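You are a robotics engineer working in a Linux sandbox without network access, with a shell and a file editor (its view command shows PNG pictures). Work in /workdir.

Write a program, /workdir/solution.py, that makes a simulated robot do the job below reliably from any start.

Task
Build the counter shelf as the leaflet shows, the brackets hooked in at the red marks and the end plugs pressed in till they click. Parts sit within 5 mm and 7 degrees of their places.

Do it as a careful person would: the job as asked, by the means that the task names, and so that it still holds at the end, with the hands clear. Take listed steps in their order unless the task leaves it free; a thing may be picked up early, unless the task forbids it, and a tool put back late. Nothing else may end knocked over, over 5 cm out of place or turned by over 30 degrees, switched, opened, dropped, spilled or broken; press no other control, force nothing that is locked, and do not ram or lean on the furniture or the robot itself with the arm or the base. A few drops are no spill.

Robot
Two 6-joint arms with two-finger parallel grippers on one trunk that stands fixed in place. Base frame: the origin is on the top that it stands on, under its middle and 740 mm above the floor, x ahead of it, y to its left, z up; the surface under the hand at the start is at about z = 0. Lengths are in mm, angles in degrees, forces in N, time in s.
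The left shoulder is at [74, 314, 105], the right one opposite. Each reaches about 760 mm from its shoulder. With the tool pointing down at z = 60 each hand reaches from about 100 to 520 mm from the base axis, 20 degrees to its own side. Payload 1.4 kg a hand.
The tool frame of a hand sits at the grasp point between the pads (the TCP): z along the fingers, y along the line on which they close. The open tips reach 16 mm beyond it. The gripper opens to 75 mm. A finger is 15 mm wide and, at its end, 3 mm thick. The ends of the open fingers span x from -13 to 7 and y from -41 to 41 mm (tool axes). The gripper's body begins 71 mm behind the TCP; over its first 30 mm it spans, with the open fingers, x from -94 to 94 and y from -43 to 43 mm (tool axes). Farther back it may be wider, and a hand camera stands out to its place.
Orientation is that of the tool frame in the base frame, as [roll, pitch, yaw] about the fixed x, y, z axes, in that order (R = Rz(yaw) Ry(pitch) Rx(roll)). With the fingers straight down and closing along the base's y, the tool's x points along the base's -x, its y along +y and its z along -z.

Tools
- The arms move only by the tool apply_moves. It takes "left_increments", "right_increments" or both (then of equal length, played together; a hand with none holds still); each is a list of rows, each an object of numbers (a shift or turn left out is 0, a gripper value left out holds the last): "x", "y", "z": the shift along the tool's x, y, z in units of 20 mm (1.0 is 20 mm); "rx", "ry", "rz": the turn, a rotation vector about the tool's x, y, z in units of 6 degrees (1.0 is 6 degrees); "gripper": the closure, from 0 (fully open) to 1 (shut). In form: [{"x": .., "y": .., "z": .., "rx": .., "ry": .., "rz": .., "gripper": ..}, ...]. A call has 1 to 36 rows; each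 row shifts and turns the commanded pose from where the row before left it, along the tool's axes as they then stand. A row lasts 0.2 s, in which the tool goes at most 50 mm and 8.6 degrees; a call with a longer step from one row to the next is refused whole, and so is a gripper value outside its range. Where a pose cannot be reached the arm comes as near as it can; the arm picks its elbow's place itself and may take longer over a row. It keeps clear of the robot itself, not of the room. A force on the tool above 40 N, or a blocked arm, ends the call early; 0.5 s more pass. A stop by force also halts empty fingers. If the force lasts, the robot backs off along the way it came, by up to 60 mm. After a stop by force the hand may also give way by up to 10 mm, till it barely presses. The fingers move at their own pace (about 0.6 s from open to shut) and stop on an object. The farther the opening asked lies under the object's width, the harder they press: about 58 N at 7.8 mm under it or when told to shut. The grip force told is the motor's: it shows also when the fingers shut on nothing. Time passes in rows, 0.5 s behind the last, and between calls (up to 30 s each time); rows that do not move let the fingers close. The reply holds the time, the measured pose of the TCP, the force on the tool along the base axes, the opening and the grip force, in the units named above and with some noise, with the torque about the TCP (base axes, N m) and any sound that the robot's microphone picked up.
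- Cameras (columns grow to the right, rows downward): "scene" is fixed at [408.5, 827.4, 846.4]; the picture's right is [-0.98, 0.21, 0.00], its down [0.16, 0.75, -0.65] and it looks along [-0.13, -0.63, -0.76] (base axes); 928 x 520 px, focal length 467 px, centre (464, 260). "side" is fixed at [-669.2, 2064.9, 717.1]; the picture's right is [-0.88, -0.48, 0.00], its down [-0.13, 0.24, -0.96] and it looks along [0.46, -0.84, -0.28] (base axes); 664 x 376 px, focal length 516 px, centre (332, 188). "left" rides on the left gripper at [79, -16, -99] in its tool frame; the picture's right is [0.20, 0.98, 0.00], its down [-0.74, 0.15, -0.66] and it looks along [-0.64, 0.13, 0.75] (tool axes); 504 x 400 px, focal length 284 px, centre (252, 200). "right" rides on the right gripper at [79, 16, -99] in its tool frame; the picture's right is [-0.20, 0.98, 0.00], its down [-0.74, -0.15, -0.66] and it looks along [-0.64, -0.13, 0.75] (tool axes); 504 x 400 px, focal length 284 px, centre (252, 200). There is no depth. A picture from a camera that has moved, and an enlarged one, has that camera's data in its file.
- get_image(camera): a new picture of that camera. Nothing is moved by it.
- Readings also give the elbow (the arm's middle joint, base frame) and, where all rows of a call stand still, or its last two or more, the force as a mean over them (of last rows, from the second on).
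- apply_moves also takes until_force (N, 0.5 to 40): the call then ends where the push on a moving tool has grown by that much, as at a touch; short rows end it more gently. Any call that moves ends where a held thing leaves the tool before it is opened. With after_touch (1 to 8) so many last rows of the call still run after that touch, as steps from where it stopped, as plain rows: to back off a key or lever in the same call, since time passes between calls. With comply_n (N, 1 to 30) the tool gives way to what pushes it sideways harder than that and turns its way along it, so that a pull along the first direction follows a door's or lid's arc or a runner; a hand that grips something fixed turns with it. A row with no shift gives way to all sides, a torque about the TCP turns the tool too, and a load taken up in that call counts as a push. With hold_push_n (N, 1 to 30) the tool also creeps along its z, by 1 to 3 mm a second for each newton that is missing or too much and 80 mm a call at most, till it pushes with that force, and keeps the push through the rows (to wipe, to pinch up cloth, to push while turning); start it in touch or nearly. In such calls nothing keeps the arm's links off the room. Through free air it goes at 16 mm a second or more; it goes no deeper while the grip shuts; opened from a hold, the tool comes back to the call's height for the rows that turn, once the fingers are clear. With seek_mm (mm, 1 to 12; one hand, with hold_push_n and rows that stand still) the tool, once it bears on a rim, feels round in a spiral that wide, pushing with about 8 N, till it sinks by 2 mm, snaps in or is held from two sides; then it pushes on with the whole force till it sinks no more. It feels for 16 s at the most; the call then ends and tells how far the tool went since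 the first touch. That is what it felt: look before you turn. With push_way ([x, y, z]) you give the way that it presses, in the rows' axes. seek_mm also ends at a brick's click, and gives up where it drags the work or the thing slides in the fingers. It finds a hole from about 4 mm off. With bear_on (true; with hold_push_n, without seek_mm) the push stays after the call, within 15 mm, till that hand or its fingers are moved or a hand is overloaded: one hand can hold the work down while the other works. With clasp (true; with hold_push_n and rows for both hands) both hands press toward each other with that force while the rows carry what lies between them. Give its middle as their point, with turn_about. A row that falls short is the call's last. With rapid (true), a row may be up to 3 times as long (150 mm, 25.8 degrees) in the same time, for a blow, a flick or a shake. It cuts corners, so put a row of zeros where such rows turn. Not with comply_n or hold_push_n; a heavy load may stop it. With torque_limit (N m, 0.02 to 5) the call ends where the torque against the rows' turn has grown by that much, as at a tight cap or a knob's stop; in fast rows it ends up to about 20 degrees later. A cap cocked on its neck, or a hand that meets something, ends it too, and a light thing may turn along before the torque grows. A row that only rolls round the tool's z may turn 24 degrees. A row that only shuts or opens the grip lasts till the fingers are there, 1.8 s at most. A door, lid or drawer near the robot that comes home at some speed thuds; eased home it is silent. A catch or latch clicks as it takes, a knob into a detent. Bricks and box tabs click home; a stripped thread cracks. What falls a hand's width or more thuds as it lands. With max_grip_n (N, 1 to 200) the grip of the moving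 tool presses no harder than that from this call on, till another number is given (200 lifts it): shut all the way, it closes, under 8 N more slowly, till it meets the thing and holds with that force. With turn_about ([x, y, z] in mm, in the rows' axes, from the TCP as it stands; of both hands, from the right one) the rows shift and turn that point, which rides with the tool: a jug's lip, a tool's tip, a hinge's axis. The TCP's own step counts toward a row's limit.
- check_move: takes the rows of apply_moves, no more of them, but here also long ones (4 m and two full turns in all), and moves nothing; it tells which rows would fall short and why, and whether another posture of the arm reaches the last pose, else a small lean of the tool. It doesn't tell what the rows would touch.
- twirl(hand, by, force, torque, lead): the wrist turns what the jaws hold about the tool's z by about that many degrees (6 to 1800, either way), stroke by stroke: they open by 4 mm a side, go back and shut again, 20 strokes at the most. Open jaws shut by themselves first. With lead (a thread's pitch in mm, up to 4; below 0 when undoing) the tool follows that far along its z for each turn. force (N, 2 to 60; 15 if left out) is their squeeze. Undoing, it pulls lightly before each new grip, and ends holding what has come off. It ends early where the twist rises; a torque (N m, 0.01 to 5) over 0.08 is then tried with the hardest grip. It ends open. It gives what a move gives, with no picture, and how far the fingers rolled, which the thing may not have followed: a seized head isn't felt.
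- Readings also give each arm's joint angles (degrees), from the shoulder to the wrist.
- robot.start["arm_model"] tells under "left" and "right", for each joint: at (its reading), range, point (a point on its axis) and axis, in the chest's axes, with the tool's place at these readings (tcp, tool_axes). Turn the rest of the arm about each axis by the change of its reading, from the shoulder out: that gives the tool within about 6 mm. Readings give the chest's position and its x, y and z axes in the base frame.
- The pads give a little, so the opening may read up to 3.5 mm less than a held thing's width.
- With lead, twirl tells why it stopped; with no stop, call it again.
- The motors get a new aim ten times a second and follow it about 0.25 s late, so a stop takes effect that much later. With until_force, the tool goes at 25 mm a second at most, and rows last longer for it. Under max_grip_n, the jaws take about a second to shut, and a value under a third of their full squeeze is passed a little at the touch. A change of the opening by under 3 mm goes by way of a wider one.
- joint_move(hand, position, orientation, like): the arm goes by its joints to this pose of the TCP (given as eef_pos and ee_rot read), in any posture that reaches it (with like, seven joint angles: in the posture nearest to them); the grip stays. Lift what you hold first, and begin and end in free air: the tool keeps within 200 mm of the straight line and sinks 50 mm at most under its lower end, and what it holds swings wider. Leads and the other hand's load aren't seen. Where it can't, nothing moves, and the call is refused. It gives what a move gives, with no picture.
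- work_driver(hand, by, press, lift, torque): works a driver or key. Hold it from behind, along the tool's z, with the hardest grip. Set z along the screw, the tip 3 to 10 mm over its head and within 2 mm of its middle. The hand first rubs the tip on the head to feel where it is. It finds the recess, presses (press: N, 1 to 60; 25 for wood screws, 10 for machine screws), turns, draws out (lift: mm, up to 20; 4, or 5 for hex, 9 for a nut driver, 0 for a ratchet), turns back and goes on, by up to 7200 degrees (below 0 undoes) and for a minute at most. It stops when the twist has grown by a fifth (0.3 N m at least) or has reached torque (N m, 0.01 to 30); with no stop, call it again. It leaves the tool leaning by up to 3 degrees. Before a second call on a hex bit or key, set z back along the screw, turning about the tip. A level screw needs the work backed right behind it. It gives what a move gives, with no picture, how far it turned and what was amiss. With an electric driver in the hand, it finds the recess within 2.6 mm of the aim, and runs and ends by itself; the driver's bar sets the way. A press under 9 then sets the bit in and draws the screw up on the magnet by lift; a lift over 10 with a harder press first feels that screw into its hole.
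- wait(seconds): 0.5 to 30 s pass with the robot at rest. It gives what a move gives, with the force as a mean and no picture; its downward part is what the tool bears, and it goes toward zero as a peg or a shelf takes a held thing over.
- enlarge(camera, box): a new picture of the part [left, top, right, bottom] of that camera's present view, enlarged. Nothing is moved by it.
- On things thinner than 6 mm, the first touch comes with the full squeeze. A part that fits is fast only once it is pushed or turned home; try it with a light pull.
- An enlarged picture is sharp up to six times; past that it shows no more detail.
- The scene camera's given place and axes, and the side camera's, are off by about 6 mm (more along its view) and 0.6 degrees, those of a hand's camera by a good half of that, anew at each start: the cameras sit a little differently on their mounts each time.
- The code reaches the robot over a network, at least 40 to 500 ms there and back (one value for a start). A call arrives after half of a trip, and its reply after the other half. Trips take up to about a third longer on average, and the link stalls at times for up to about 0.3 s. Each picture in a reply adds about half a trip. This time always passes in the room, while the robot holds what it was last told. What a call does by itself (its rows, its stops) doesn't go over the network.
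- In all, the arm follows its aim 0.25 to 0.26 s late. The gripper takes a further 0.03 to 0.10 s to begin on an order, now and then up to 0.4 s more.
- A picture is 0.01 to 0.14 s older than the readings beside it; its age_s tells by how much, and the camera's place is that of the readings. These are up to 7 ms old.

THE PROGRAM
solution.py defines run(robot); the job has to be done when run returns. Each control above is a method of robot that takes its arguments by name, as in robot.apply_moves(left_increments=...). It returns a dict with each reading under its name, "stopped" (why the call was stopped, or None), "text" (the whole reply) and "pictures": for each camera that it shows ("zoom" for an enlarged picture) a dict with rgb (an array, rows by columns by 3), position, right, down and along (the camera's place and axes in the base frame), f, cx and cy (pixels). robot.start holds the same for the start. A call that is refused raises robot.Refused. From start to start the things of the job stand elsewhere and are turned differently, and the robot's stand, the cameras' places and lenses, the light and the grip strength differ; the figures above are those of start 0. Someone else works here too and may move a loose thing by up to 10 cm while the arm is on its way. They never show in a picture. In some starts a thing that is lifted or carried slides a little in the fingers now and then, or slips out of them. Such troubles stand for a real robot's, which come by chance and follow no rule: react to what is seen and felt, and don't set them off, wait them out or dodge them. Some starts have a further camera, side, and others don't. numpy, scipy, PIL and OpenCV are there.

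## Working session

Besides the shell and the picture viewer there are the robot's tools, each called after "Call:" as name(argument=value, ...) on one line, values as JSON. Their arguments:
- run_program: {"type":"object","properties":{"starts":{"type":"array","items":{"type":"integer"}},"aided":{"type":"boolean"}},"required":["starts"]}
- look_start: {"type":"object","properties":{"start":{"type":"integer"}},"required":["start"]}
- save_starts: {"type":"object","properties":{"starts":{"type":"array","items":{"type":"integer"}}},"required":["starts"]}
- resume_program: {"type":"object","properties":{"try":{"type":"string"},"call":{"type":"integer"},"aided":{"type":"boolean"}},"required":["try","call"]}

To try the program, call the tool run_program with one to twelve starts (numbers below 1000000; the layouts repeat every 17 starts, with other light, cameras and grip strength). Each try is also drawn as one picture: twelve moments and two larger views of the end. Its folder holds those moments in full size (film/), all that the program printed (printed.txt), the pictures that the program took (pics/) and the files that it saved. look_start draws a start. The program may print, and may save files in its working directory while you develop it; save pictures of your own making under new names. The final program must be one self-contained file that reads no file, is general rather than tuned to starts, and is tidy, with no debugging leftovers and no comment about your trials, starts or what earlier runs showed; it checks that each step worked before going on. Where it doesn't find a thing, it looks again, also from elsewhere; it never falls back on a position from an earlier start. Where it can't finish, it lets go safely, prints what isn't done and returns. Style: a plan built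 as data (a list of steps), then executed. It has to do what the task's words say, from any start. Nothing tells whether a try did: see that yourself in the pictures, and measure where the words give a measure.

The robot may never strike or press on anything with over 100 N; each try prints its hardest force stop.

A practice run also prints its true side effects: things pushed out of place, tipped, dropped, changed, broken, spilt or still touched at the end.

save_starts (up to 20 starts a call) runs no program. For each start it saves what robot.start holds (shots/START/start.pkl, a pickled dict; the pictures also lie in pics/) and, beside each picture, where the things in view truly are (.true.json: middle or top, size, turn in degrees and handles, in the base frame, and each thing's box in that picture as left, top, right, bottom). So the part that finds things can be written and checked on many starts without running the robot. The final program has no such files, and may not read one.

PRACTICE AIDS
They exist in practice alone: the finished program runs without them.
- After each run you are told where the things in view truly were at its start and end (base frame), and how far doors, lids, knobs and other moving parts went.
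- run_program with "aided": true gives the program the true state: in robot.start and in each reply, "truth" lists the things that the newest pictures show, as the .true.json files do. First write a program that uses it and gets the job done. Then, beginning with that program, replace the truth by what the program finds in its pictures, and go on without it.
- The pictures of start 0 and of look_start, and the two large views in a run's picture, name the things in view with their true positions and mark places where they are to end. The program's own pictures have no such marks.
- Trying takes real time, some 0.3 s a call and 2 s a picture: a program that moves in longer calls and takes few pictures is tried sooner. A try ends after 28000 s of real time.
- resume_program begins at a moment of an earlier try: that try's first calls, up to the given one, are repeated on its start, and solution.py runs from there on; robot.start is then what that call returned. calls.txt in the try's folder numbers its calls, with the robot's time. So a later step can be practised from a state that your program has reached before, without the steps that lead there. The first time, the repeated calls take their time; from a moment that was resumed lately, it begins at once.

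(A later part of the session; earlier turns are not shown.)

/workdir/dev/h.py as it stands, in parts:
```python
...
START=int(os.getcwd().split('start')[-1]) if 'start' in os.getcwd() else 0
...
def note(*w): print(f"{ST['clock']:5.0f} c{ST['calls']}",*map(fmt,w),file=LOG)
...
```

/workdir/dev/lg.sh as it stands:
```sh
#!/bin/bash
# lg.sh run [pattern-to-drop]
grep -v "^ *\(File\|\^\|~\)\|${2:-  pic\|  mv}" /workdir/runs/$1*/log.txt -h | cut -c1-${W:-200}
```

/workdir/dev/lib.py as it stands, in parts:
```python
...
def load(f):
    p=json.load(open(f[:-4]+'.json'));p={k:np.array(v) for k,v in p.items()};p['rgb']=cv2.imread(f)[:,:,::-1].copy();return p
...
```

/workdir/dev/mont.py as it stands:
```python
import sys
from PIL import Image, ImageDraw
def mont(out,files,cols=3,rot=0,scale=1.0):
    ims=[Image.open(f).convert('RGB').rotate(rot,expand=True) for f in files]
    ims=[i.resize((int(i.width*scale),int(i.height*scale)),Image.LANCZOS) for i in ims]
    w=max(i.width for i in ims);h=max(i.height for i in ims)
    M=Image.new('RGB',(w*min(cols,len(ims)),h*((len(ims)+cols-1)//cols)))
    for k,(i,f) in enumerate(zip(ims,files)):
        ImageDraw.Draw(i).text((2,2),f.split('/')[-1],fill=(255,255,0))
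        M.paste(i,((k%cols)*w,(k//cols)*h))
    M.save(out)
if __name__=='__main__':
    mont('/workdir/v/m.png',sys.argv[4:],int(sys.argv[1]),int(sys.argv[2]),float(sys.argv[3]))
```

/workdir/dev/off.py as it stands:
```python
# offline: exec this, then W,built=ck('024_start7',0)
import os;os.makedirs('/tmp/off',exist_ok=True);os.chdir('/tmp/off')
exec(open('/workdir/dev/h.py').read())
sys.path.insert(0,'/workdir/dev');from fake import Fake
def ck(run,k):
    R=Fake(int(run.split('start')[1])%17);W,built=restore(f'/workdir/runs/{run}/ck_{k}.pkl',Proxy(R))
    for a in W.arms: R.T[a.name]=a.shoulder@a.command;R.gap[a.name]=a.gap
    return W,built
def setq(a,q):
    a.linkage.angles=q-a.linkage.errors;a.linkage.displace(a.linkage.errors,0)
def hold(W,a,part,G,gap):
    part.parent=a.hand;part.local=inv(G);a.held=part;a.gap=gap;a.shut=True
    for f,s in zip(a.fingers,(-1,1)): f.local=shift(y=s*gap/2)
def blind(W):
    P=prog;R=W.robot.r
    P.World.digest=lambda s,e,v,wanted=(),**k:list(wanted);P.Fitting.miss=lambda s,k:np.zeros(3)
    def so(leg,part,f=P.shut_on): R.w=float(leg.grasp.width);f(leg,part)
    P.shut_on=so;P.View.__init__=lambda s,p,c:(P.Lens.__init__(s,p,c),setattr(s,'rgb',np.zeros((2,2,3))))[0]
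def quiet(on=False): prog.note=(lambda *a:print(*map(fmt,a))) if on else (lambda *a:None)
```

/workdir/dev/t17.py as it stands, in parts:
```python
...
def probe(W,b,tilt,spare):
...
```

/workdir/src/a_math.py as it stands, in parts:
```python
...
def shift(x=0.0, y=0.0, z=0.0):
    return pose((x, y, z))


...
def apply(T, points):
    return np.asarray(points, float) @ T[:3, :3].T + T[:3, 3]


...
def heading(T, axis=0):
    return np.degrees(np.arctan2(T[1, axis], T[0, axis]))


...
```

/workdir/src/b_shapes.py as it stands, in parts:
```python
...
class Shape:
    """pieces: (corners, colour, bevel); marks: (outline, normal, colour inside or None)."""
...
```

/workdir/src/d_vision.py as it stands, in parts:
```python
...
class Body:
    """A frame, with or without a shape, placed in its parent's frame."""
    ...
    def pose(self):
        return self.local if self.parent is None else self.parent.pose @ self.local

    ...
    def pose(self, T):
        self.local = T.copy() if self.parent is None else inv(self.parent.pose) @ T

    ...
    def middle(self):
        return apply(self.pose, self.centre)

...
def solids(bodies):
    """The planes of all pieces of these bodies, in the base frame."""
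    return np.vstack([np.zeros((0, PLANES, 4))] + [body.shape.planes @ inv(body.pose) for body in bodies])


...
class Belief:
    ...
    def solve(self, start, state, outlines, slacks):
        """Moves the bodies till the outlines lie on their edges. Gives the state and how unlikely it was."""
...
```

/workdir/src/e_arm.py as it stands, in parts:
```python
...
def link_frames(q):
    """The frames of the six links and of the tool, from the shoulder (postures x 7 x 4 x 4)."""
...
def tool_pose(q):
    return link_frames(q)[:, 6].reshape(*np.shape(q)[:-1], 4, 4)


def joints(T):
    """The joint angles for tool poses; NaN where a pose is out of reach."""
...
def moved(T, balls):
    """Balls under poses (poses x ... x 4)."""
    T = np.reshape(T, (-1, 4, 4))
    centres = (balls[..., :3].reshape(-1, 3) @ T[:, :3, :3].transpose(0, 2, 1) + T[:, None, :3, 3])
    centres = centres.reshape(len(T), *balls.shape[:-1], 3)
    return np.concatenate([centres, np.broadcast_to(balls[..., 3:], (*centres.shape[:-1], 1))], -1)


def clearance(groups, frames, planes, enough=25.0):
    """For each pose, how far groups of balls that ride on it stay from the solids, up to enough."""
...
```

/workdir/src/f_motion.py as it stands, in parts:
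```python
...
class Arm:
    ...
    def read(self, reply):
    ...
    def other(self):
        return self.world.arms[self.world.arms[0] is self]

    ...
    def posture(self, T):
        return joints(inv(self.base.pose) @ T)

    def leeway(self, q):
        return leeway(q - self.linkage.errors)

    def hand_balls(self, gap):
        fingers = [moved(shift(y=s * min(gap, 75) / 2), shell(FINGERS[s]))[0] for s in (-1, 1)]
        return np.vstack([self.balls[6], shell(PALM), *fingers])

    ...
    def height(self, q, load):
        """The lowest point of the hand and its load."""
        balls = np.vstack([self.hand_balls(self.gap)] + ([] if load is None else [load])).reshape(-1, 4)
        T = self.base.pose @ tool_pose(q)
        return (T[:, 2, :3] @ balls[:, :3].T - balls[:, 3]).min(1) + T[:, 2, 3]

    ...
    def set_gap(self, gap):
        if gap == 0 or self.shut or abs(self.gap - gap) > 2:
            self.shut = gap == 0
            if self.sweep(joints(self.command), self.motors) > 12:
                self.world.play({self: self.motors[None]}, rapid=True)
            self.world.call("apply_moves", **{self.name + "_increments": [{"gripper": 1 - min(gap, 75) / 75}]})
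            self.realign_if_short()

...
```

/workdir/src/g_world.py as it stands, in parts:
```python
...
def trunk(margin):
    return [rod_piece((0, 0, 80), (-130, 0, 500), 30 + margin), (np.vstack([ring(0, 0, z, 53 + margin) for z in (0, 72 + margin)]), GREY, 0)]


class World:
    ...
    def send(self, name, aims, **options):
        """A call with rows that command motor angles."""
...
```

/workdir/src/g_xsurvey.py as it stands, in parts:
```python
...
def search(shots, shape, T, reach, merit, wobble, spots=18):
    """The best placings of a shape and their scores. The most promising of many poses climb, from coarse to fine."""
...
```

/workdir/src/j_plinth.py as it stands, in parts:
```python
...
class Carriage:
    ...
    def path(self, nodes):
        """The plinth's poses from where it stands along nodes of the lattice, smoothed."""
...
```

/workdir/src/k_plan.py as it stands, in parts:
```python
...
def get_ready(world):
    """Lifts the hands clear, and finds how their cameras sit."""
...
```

```bash
cd /workdir && cat > solution.py <<'E'
exec(open('/workdir/dev/h.py').read())
def main(robot):
    W=World(robot);get_ready(W);out=[];rng=np.random.default_rng(START)
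    def dist(a,q):
        fr=a.base.pose@link_frames(q);hb=a.hand_balls(a.gap);S=solids([Body('t',Shape(trunk(0))),*a.other.bodies])
        r=[clearance(hb,fr[:,6],S,99.)]+[clearance(a.balls[k],fr[:,k],S,99.) for k in (1,2,3,4)]
        r+=[clearance(hb,np.linalg.solve(fr[:,k],fr[:,6]),a.links[k].shape.planes,99.) for k in (0,1)]
        return np.min(r,0)
    for phase in range(2):
        a=W.arms[phase%2];a.set_gap(44);n=0
        q=rng.uniform(LOW+3,HIGH-3,(200000,6));T=a.base.pose@tool_pose(q);q=q[(T[:,2,3]>15)&(T[:,2,3]<110)&(T[:,0,3]>40)&(T[:,0,3]<450)&(T[:,2,2]<0.2)][:3000]
        h=a.height(q,None);q=q[(h>0)&(h<40)];q=q[dist(a,q)>20]
        for g in q:
            T=a.base.pose@tool_pose(g);p=a.posture(np.array([shift(z=z)@T for z in np.linspace(100,0,20)]))
            if not leeway(p).min()>1: continue
            aims=np.vstack([np.linspace(a.q,p[0],16)[1:],p[1:]])
            if np.isnan(joints(tool_pose(aims))).any() or dist(a,aims).min()<20: continue
            try: W.send('check_move',{a:aims})
            except Failed as e: continue
            out.append((a.name,a.gap,a.other.gap,a.other.motors,joints(a.other.command),aims,W.text));n+=1
            if n>=300: break
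        note('phase',phase,n,len(q))
    pickle.dump(out,open('probe.pkl','wb'))
E
cat > dev/t21.py <<'E'
import sys,pickle,re,glob;sys.path.insert(0,'/workdir/dev')
from off import *
W,built=ck('026_start36',11);out=pickle.load(open(sorted(glob.glob('/workdir/runs/*/probe.pkl'))[-1],'rb'));n=0
for name,gap,ogap,omot,ocmd,aims,text in out:
    m=re.search(r'row (\d+): ([^;]*);',text)
    if not m: n+=1;continue
    k=int(m.group(1))-1;a=W.arms[name=='right'];q=aims[k];fr=a.shoulder@link_frames(q)[0];hb=a.hand_balls(gap)
    b=moved(fr[6],hb)[0].reshape(-1,4)
    own=[clearance(hb,inv(fr[j])@fr[6],a.links[j].shape.planes,99.)[0] for j in (0,1)]
    cam=apply(fr[6],(87,-18*a.side,-109));mot=apply(fr[6],(-44,0,-140))
    print(name[0],k,m.group(2)[-10:],np.round(q).astype(int),'tcp',np.round(fr[6,:3,3]).astype(int),'cam',np.round(cam).astype(int),'mot',np.round(mot).astype(int),'own',np.round(own).astype(int))
print(n,len(out))
E
```

```text
(no output)
```

Call:
run_program(starts=[7])

```text
start 7: the program ran to its end; ended at 166 s after 618 calls; force stops 0; side effects: none; picture: runs/029_start7/film.png
truly, at the start (base frame, mm): shelf plinth middle [296.0, 70.0, 35.0], turned -90.0 degrees; slotted upright middle [381.0, 330.0, 28.0], turned -90.0 degrees; hook bracket middle [313.0, 383.0, 35.0], turned -90.0 degrees; hook bracket middle [468.0, 383.0, 35.0], turned -90.0 degrees; shelf board middle [381.0, 490.0, 56.0], turned -180.0 degrees; front rail middle [401.0, 433.0, 24.0], turned 0.0 degrees; slotted upright middle [379.0, -201.0, 28.0], turned -90.0 degrees; hook bracket middle [353.0, -127.0, 7.0], turned -30.0 degrees; hook bracket middle [466.0, -254.0, 35.0], turned -90.0 degrees; shelf board middle [379.0, -361.0, 56.0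], turned 0.0 degrees; front rail middle [399.0, -304.0, 24.0], turned 0.0 degrees; end plug middle [147.0, 396.0, 12.0], turned 160.0 degrees; end plug middle [244.0, -308.0, 20.0], turned -90.0 degrees; shelf parts tray middle [379.0, -279.0, 21.0], turned -90.0 degrees; shelf parts tray middle [381.0, 408.0, 21.0], turned -90.0 degrees; counter shelf leaflet middle [512.0, 70.0, 133.0], turned -90.0 degrees
truly, at the end (base frame, mm): shelf plinth middle [296.0, 70.0, 35.0], turned -90.0 degrees; slotted upright middle [381.0, 330.0, 28.0], turned -90.0 degrees; hook bracket middle [313.0, 383.0, 35.0], turned -90.0 degrees; hook bracket middle [468.0, 383.0, 35.0], turned -90.0 degrees; shelf board middle [381.0, 490.0, 56.0], turned -180.0 degrees; front rail middle [401.0, 433.0, 24.0], turned 0.0 degrees; slotted upright middle [379.0, -201.0, 28.0], turned -90.0 degrees; hook bracket middle [353.0, -127.0, 7.0], turned -30.0 degrees; hook bracket middle [466.0, -254.0, 35.0], turned -90.0 degrees; shelf board middle [379.0, -361.0, 56.0], turned 0.0 degrees; front rail middle [399.0, -304.0, 24.0], turned 0.0 degrees; end plug middle [147.0, 396.0, 12.0], turned 160.0 degrees; end plug middle [244.0, -308.0, 20.0], turned -90.0 degrees; shelf parts tray middle [381.0, 408.0, 21.0], turned -90.0 degrees; shelf parts tray middle [379.0, -279.0, 21.0], turned -90.0 degrees; teal t-shirt middle [161.0, -669.0, 44.0], its own corners (two of the hem, then the upper outer ends) [[173.0, -738.0, 1.0], [169.0, -528.0, 9.0], [222.0, -615.0, 1.0], [212.0, -654.0, 1.0]], the middle of its top edge [234.0, -599.0, 1.0], 14% lying open
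```

```bash
cd /workdir && OMP_NUM_THREADS=1 python3 dev/t21.py | tail -50
```

```text
l 33 bot's body [101 -23 151  46 -28 -30] tcp [132 445  30] cam [147 369 147] mot [ 43 456 146] own [36 20]
r 26 bot's body [80 32 84 33  2 42] tcp [110 204  60] cam [ 26 114 127] mot [137 153 195] own [99 99]
r 27 bot's body [ 79  29 104 -22 -26  42] tcp [217 256  96] cam [ 91 198  72] mot [160 148 177] own [99 99]
r 27 bot's body [ 94 -17 142  52 -57  52] tcp [ 170 -132   72] cam [  38 -180   62] mot [  70 -117  178] own [53 22]
596 600
```

```bash
cd /workdir && cat > dev/t22.py <<'E'
import sys;sys.path.insert(0,'/workdir/dev')
from off import *
for k in range(1,13):
    try: W,built=ck(sys.argv[1],k)
    except Exception: break
    print(k,PLAN[k].name,ST['clock'],*[(b.name[:5],np.round(b.middle[:2]).astype(int).tolist(),round(heading(b.pose))) for b in W.things if b.name in FIXTURES])
E
OMP_NUM_THREADS=1 python3 dev/t22.py 026_start37; W=150 dev/lg.sh 026_start37 "  pic\|  mv\| miss \|CHECK\| back \|watcher True" | sed -n '/lower rail 0/,/left plug 0/p' | head -100
```

```text
1 left upright 217.3 ('left ', [380, 359], -90) ('right', [386, -316], -93) ('leafl', [513, 19], -90) ('plint', [326, -3], -89)
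2 right upright 365.3 ('left ', [380, 359], -90) ('right', [386, -317], -93) ('leafl', [513, 19], -90) ('plint', [322, -4], -89)
3 lower left bracket 775.4 ('left ', [380, 361], -90) ('right', [386, -321], -91) ('leafl', [513, 20], -90) ('plint', [316, -5], -91)
4 lower right bracket 907.4 ('left ', [380, 361], -90) ('right', [385, -321], -91) ('leafl', [513, 20], -90) ('plint', [315, -4], -91)
5 lower board 1101.2 ('left ', [381, 362], -90) ('right', [385, -321], -92) ('leafl', [513, 21], -90) ('plint', [315, -5], -92)
6 lower rail 1292.2 ('left ', [381, 362], -90) ('right', [385, -320], -92) ('leafl', [513, 21], -90) ('plint', [316, -4], -92)
7 upper left bracket 1379.5 ('left ', [380, 362], -90) ('right', [385, -319], -92) ('leafl', [514, 21], -90) ('plint', [315, -3], -91)
8 upper right bracket 1472.8 ('left ', [380, 361], -90) ('right', [385, -319], -92) ('leafl', [514, 21], -90) ('plint', [315, -3], -91)
9 upper board 1656.8 ('left ', [380, 361], -90) ('right', [385, -319], -93) ('leafl', [514, 21], -90) ('plint', [315, -3], -91)
10 upper rail 1731.3 ('left ', [380, 361], -90) ('right', [385, -319], -93) ('leafl', [514, 21], -90) ('plint', [316, -3], -91)
11 left plug 1890.2 ('left ', [381, 361], -90) ('right', [384, -319], -93) ('leafl', [514, 21], -90) ('plint', [315, -4], -91)
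 1292 c827 ===== lower rail 0
 1292 c827 [399.8 385.6 23.9] 12.96 ['left']
 1292 c827 leg left [17.0 0.0 20.2] [0.5 0.0 -0.9] [-0.9 0.0 -0.5] 12 0.75 18.00 0.00
 1299 c833 pre [-23.0 0.5 32.0 0.2 0.3 -0.6]
 1304 c836 pre [-4.0 0.4 -1.3 0.3 0.7 0.3]
 1310 c838 at [2.3 0.6 2.1 -0.0 -0.4 0.1]
 1314 c840 at [1.0 0.1 1.7 -0.1 -0.1 -0.1]
 1315 c841 gap 10.90 12
 1319 c843 lift [-2.4 -1.1 -1.7 -0.3 1.1 0.0]
 1319 c844 slid [0.0 0.2 -0.0 0.4 -0.6 -0.2]
 1327 c847 slid [0.1 -0.2 0.4 -0.3 1.4 0.3]
 1327 c849 first [2.0 0.4 13.9] doubt [0.6 0.4 0.8]
 1360 c880 stage 1 [0.2 0.6 2.1] [-0.3 0.1 2.5]
 1369 c889 final [0.2 0.7 2.0] [0.4 -0.2 1.4 0.3 -0.8 -0.0] True
 1369 c889 FAILED out of the right arm's reach
 1369 c889    why Failed [''] ['fit_part', 'park', 'go', 'glide', 'line']
 1380 c892 ===== upper left bracket 0
 1380 c892 [467.2 336.3 34.0] 13.39 ['left']
 1380 c892 leg left [0.0 -59.9 -8.4] [0.0 0.6 -0.8] [0.0 -0.8 -0.6] 13.60 0.97 18.00 0.00
 1385 c896 pre [-9.2 0.1 27.9 0.6 -0.0 -0.1]
 1390 c899 pre [-5.8 -0.5 -1.4 0.1 0.5 -0.1]
 1394 c902 pre [-1.5 -0.4 -1.7 0.2 0.3 -0.1]
 1400 c904 at [1.2 0.2 0.6 -0.0 -0.1 -0.1]
 1401 c905 gap 12.50 13.60
 1405 c907 lift [-2.3 -0.4 -0.1 -0.1 0.9 -0.1]
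 1405 c908 slid [0.4 0.1 1.3 1.1 0.0 0.1]
 1412 c911 slid [-0.1 -2.0 0.6 2.5 0.1 0.3]
 1412 c912 first [1.7 14.8 1.1] doubt [0.3 0.9 0.8]
 1412 c912 watcher False
 1447 c935 stage 1 [0.5 1.4 0.3] [-0.1 -0.1 -0.9]
 1452 c938 stage 2 [0.2 1.3 0.1] [-0.7 -0.7 3.6]
 1458 c943 final [0.1 0.8 1.2] [0.0 -0.0 1.4 -0.0 1.1 0.1] True
 1473 c951 ===== upper right bracket 0
 1473 c951 [448.0 -283.3 30.8] 11.59 ['left', 'right']
 1473 c951 leg left [0.0 -1.4 -9.1] [0.0 -0.8 -0.6] [0.0 0.6 -0.8] 13.60 0.92 18.00 30.00
 1482 c954 pre [-28.3 -14.9 20.2 0.0 0.9 -0.4]
 1488 c957 pre [-4.3 -1.3 -3.6 0.3 0.2 -0.1]
 1492 c960 pre [-0.9 -2.4 1.8 -0.4 -0.2 -0.1]
 1497 c962 at [-0.1 -0.6 0.1 -0.2 0.2 -0.0]
 1499 c963 gap 12.90 13.60
 1503 c965 lift [-1.0 3.5 -17.5 2.0 0.9 0.1]
 1503 c966 slid [0.1 5.5 -2.7 -0.7 0.1 -0.5]
 1503 c966 leg right [0.0 -61.2 -10.0] [0.0 0.9 -0.5] [0.0 -0.5 -0.9] 13.60 0.97 18.00 0.00
 1514 c971 slid [-0.2 1.1 0.1 -0.2 0.1 0.1]
 1518 c973 offer [2.2 1.1 3.0 -0.2 -0.1 0.3]
 1525 c979 pre [-43.3 -6.8 36.7 -0.3 2.1 1.2]
 1532 c982 pre [-10.5 1.6 2.1 -0.3 1.6 1.2]
 1537 c985 pre [-5.2 0.7 -0.1 -0.2 0.8 0.4]
 1546 c989 at [3.7 1.0 1.0 0.2 -0.3 -0.0]
 1550 c991 at [2.8 0.6 0.8 0.2 -0.5 -0.2]
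 1554 c993 at [1.6 1.5 1.7 0.2 -0.5 0.1]
 1556 c996 gap 12.90 13.60
 1563 c1002 slid [0.1 0.1 -0.4 0.4 0.2 0.5]
 1573 c1006 ===== upper right bracket 1
 1573 c1006 [138.3 -34.9 211.6] 13.56 ['right']
 1573 c1006 leg right [0.1 -65.9 -7.6] [-0.0 0.9 -0.5] [0.0 -0.5 -0.9] 13.00 1.00 18.00 0.00
 1577 c1009 slid [-0.1 -0.5 -0.1 0.2 -0.1 -0.3]
 1577 c1011 first [4.9 25.2 4.7] doubt [0.3 0.9 0.3]
 1623 c1050 stage 1 [0.7 2.1 0.3] [0.1 0.1 -1.5]
 1630 c1057 stage 2 [0.5 0.6 0.0] [0.2 1.3 2.8]
 1639 c1067 final [0.2 0.7 0.1] [0.8 0.2 0.0 -0.2 0.8 -0.0] True
 1657 c1073 ===== upper board 0
 1657 c1073 [379.3 441.6 54.8] 12.95 ['left']
 1657 c1073 leg left [25.0 -30.0 4.6] [0.0 1.0 0.0] [1.0 -0.0 0.0] 9.20 0.83 18.00 0.00
 1663 c1079 pre [-24.6 -1.6 28.4 0.0 -0.2 0.4]
 1669 c1082 pre [-4.5 -0.6 -0.3 -0.4 0.9 0.3]
 1675 c1084 at [2.0 0.1 0.1 0.0 -0.3 -0.0]
 1676 c1085 gap 8.60 9.20
 1680 c1087 lift [-0.9 -0.1 3.1 -0.2 0.4 0.1]
 1680 c1088 slid [1.3 1.6 -0.0 -0.2 -0.1 0.6]
 1693 c1092 slid [0.4 0.1 0.1 0.1 -0.1 -0.9]
 1693 c1095 first [2.1 22.8 14.2] doubt [0.9 1.0 0.8]
 1707 c1104 stage 1 [0.3 1.4 3.8] [-0.7 0.1 -2.5]
 1714 c1108 stage 2 [0.1 1.2 0.4] [-0.1 0.6 1.6]
 1720 c1114 final [0.4 1.2 0.7] [1.2 -0.4 -0.3 -0.1 0.2 0.0] True
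 1731 c1118 ===== upper rail 0
 1731 c1118 [355.9 -464.3 6.1] 11.39 ['right', 'left']
 1731 c1118 leg right [24.0 -12.9 10.0] [0.2 1.0 0.0] [-1.0 0.2 0.0] 20 0.53 18.00 0.00
 1738 c1124 FAILED <prog.Body object at 0x7ff8a2105e50>
 1738 c1124    why Lost ['rail'] ['fit_part', '<genexpr>', 'take', 'pick', 'reach_for']
 1744 c1127 ===== upper rail 1
 1762 c1136 pegs [5.7 -4.6]
 1762 c1136 try rail [352.9 -496.9 6.1] [0.0 1.0 -0.0] 73.54 0.89 3
 1762 c1136 pegs [5.4 -4.6]
 1762 c1136 SURVEY rounds 2 missing [] cpu 2.97
 1770 c1138 [352.8 -496.9 6.1] 11.38 ['right', 'left']
 1770 c1138 leg right [-22.9 12.6 10.0] [-0.3 -0.9 0.0] [0.9 -0.3 0.0] 20 0.50 18.00 0.00
 1774 c1141 pre [-12.1 6.2 0.9 0.7 2.1 1.2]
 1779 c1144 pre [-10.4 5.1 -6.5 0.4 2.5 1.0]
 1784 c1147 pre [-4.8 3.8 -3.8 0.6 1.7 0.6]
 1793 c1151 at [4.2 -0.3 0.2 0.2 -0.4 -0.0]
 1797 c1153 at [3.3 -0.5 0.5 0.0 -0.4 -0.2]
 1800 c1155 at [2.3 -0.6 0.4 0.2 -0.3 -0.2]
 1803 c1158 gap 19.10 20
 1807 c1160 lift [-0.8 -0.6 3.5 0.3 0.3 -0.3]
 1807 c1161 slid [-0.3 -1.2 -0.0 0.0 0.1 -0.9]
 1807 c1161 leg left [65.2 0.0 18.0] [-0.9 0.0 -0.5] [0.5 0.0 -0.9] 12 0.80 18.00 0.00
 1812 c1164 slid [0.9 -0.2 0.0 0.0 -0.1 0.0]
 1816 c1166 offer [3.3 -2.1 -1.3 -0.4 -1.0 -1.0]
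 1825 c1172 pre [-8.7 17.8 11.7 -0.4 0.4 0.6]
```

```bash
cd /workdir && grep " c9[56][0-9] " runs/026_start37/log.txt | grep "pic\|mv" | cut -c1-170; ls runs/026_start37/film | head -20
```

```text
 1473 c951     mv l 12 lag [-0.9 -0.0 -0.3 2.0 2.0 -1.3] F [0.7 -1.1 1.3]
 1482 c953     mv l 35 lag [-0.1 -1.4 -0.3 1.7 -1.3 0.7] F [-0.6 1.2 1.3]
 1482 c954   pic392 left 0.3s rig0.6 upr0.6 pli0.7 *bra0.8
 1488 c956     mv l 21 lag [-0.4 0.6 0.7 0.3 0.1 -0.3] F [-0.8 1.4 0.2]
 1488 c957   pic393 left 0.1s rig0.6 pli0.7 rai0.8 *bra0.7
 1492 c959     mv l 13 lag [-0.3 0.8 -0.1 0.3 0.1 -0.3] F [-0.1 0.3 -0.3]
 1492 c960   pic394 left 0.1s rig0.6 pli0.7 rai0.5 *bra0.8
 1497 c962     mv l 20 lag [-0.3 0.6 0.3 0.2 0.3 -0.1] F [1.1 -3.4 0.0]
 1503 c965     mv l 16 lag [-0.2 0.2 -0.5 0.6 -0.1 -0.2] F [-2.3 5.6 -1.5]
 1503 c966   pic395 left 0.2s *bra0.6
 1507 c968     mv l 13 lag [0.0 1.6 0.6 1.3 -0.4 -0.2] F [0.2 -0.6 -1.1]
00_0s.png
01_64s.png
02_121s.png
03_212s.png
04_330s.png
05_463s.png
06_709s.png
07_927s.png
08_1144s.png
09_1412s.png
10_1649s.png
11_1943s.png
```

```bash
cd /workdir && python3 dev/mont.py 3 0 1.0 runs/026_start37/o/39{2,4,5}.jpg
```

```text
(no output)
```

View /workdir/v/m.png

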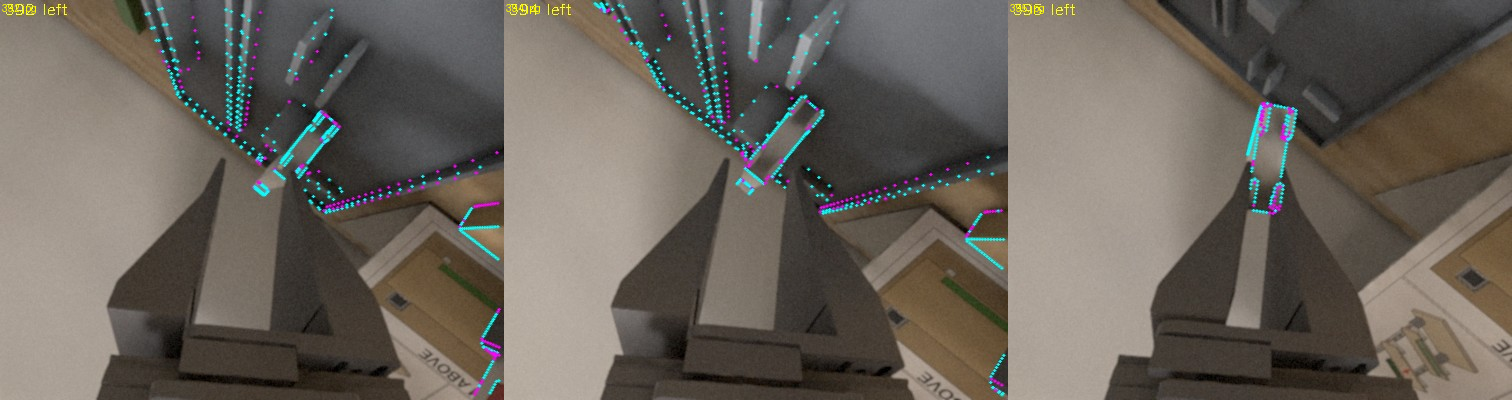

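```bash
cd /workdir && ls -l --time-style=+%H:%M runs/026_start*/rec.pkl | awk '{print $6,$7}'; free -m | head -2; W=150 dev/lg.sh 026_start40 "  pic\|  mv\| miss \|CHECK\| back \|watcher True" | sed -n '/upper left bracket 0/,/upper right bracket 2/p' | grep -v "stage\|first\|slid" | head -60;  W=150 dev/lg.sh 026_start41 "  pic\|  mv\| miss \|CHECK\|watcher True" | sed -n '/lower board 0/,/lower board 1/p' | tail -12; grep "mv r" runs/026_start41/log.txt | tail -3 | cut -c1-120; grep "^44[67] " runs/026_start41/text.txt | tr '|' '\n' | grep "right_joint an\|right_eef"
```

```text
16:05 runs/026_start27/rec.pkl
16:15 runs/026_start34/rec.pkl
16:41 runs/026_start36/rec.pkl
16:51 runs/026_start37/rec.pkl
16:44 runs/026_start38/rec.pkl
17:03 runs/026_start40/rec.pkl
16:23 runs/026_start41/rec.pkl
               total        used        free      shared  buff/cache   available
Mem:            3984         363        3451          13         419        3621
 1674 c1020 ===== upper left bracket 0
 1674 c1020 [609.2 398.4 7.4] 10.21 ['left', 'right']
 1674 c1020 [469.6 -246.8 35.6] 13.04 ['left']
 1674 c1020 leg left [0.0 -90.6 -9.1] [0.0 0.8 -0.6] [0.0 -0.6 -0.8] 13.60 0.92 18.00 30.00
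 1691 c1025 pre [-45.1 1.0 49.4 -0.5 -0.3 -0.5]
 1698 c1028 pre [-3.7 -2.7 0.2 -0.6 -0.0 -0.5]
 1704 c1030 at [-1.5 -1.6 -2.5 0.3 0.3 -0.3]
 1708 c1032 at [-3.1 1.2 -7.7 0.8 0.6 0.1]
 1712 c1034 at [-1.1 -0.2 -2.1 0.1 0.0 0.1]
 1713 c1035 gap 20.00 13.60
 1718 c1038 FAILED <prog.Body object at 0x7f5d397cbe50>
 1718 c1038    why Lost ['bracket'] ['fit_part', '<genexpr>', 'take', 'pick', 'grip', 'shut_on']
 1732 c1043 ===== upper left bracket 1
 1742 c1051 try bracket [480.1 -249.8 21.2] [0.0 0.3 0.9] -1.46 0.72 2
 1742 c1051 try bracket [383.0 -361.2 19.8] [0.2 0.3 0.9] -178.33 0.47 1
 1742 c1051 try bracket [262.3 518.7 36.6] [-0.1 0.1 1.0] -178.80 0.30 0
 1742 c1051 try bracket [454.5 -257.0 34.8] [-0.1 -0.0 1.0] 9.05 0.49 2
 1742 c1051 try bracket [386.5 -358.1 28.2] [-0.0 0.4 0.9] -177.57 0.38 1
 1742 c1051 try bracket [353.5 -378.4 20.6] [-0.1 0.3 0.9] -179.49 0.29 1
 1742 c1051 try bracket [203.0 405.6 27.0] [-0.0 -0.0 1.0] -89.07 0.10 0
 1742 c1051 try bracket [421.8 -105.4 13.1] [0.0 0.3 0.9] 91.73 0.41 1
 1742 c1051 try bracket [296.8 -385.2 28.6] [-0.1 0.4 0.9] -3.80 0.39 0
 1742 c1051 try bracket [426.6 172.4 33.1] [-0.1 0.1 1.0] 87.16 0.20 0
 1742 c1051 SURVEY rounds 2 missing [] cpu 4.51
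 1752 c1053 [609.1 399.4 7.1] 10.28 ['left', 'right']
 1752 c1053 [480.0 -249.9 21.6] 11.81 ['right', 'left']
 1752 c1053 leg right [0.0 -6.0 -0.0] [0.0 -0.0 -1.0] [0.0 -1.0 0.0] 13.60 0.73 18.00 0.00
 1760 c1059 pre [-3.8 0.6 16.5 0.4 -1.1 -0.1]
 1765 c1062 pre [-0.1 0.8 2.6 0.2 -0.2 0.4]
 1771 c1064 at [2.6 -0.7 2.6 -0.0 -0.6 -0.2]
 1774 c1066 at [1.1 0.4 -1.4 0.0 0.1 0.2]
 1776 c1067 gap 13.00 13.60
 1780 c1069 lift [-2.3 0.5 -1.7 -0.0 0.7 -0.2]
 1780 c1070 leg left [0.0 -62.0 -13.0] [0.0 1.0 0.0] [0.0 0.0 -1.0] 13.60 0.97 18.00 0.00
 1792 c1077 offer [-2.0 1.2 -0.1 0.3 -0.1 0.5]
 1797 c1080 pre [-45.9 41.5 -0.9 1.1 0.2 1.5]
 1804 c1083 pre [-0.2 1.9 -4.5 0.6 -0.1 -0.1]
 1810 c1085 at [-1.2 -0.8 -0.2 0.1 0.1 0.1]
 1811 c1086 gap 12.80 13.60
 1857 c1128 final [0.8 0.8 0.1] [0.9 -0.6 0.0 -0.3 1.1 0.1] True
 1867 c1132 ===== upper right bracket 0
 1867 c1132 [609.1 399.4 7.1] 10.83 ['left', 'right']
 1867 c1132 leg left [-18.9 -25.0 -24.3] [0.9 -0.4 0.3] [-0.5 -0.8 0.3] 41.44 -0.91 18.00 0.00
 1877 c1138 pre [-9.1 4.0 14.1 -0.2 0.1 -0.0]
 1882 c1141 pre [-0.4 0.8 -1.1 -0.1 0.1 0.0]
 1887 c1143 at [0.5 0.7 -3.5 0.2 0.5 0.2]
 1891 c1145 at [-1.2 0.3 -3.2 0.0 0.5 -0.1]
 1894 c1147 at [-3.6 -0.4 -6.5 -0.3 1.4 0.1]
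 1900 c1150 low [-4.0 -2.9 -4.8 -0.4 1.2 -0.4] [2.7 -0.2 3.4]
 1902 c1151 STOPPED apply_moves stopped in row 1 (left hand): the held thing left the tool; the commanded pose is now the measured one
 1902 c1151 gap 0.00 41.44
 1908 c1156 FAILED <prog.Body object at 0x7f5d397e7ad0>
 1908 c1156    why Lost ['bracket'] ['fit_part', '<genexpr>', 'take', 'pick', 'grip', 'shut_on']
 1920 c1163 ===== upper right bracket 1
 1930 c1171 try bracket [630.4 408.7 7.1] [-1.0 -0.0 0.0] 87.84 0.65 3
 1930 c1171 try bracket [425.4 216.9 32.5] [0.1 -0.0 1.0] -89.75 0.28 1
 1930 c1171 try bracket [423.9 161.2 19.1] [0.1 0.3 0.9] -88.51 0.23 0
 1930 c1171 try bracket [426.1 201.6 26.8] [0.0 -0.0 1.0] -90.29 0.46 2
 1930 c1171 try bracket [425.5 229.9 26.9] [0.0 -0.0 1.0] -90.49 0.33 1
 1930 c1171 try bracket [422.2 160.8 13.0] [0.0 0.3 0.9] 88.46 0.25 0
  729 c408 pre [-0.9 -0.9 -2.0 -0.4 -0.0 -0.0]
  734 c410 at [0.2 0.3 -0.7 -0.1 0.0 0.1]
  736 c411 gap 8.60 9.20
  742 c416 back [-0.6 2.0 1.2 0.1 0.0 0.3]
  742 c417 slid [-0.7 -0.2 0.2 0.0 0.3 0.1]
  756 c424 slid [-0.4 0.5 -0.1 0.1 -0.3 0.0]
  756 c428 first [5.0 20.5 18.3] doubt [0.7 0.4 0.5]
  771 c440 stage 1 [1.0 2.9 0.6] [-0.4 -0.6 -0.8]
  778 c446 stage 2 [1.1 2.6 0.2] [0.0 -0.3 1.7]
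  782 c447 FAILED out of the right arm's reach
  782 c447    why Failed [''] ['fit_part', 'run', 'release', 'let_go', 'glide', 'line']
  783 c448 ===== lower board 1
  764 c430     mv r 20 lag [-0.2 0.5 0.4 1.8 0.3 -0.5] F [0.6 -0.2 -2.6]
  771 c436     mv r 16 lag [-0.0 0.7 0.8 0.7 0.9 0.1] F [-0.4 -0.6 -0.8]
  778 c442     mv r 20 lag [0.0 -0.5 0.1 0.5 0.6 -0.7] F [0.0 -0.3 1.7]
 right_eef_pos: [279.7, -70.8, 127.3] 
 right_joint angles: [13.4, 17.4, 0.0, 155.7, -87.5, 16.6, 90.4] 
```

```bash
cd /workdir
sed -n '/^class Carriage/,$p' src/j_plinth.py | grep -n "held\|Lost\|Failed\|empty\|def \|suppress" ; grep -n "suppress\|except" src/*.py | grep -v "j_plinth\|k_plan"
```

```text
6:    def __init__(self, world, plinth):
19:    def clearances(self):
26:        room = np.empty([len(axis) for axis in self.AXES], np.float32)
35:    def now(self):
38:    def strain(self, places):
44:    def path(self, nodes):
53:    def pairs(self, poses):
67:    def stops(self):
80:    def to_turn(self, places):
83:    def plan(self):
90:        def ends():
104:        raise Failed("no way to carry the plinth")
106:    def stands_well(self):
110:    def between(holds):
117:    def steer(self, T, holds, landing):
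123:    def carry(self, path, holds):
135:        except Failed:
150:def set_plinth(world, step, built):
src/g_world.py:64:        except self.robot.Refused as refusal:
src/g_world.py:85:        except Failed:
src/g_world.py:217:            with contextlib.suppress(Failed):
src/i_skills.py:22:    except Failed:
src/i_skills.py:236:            with contextlib.suppress(Failed):
```

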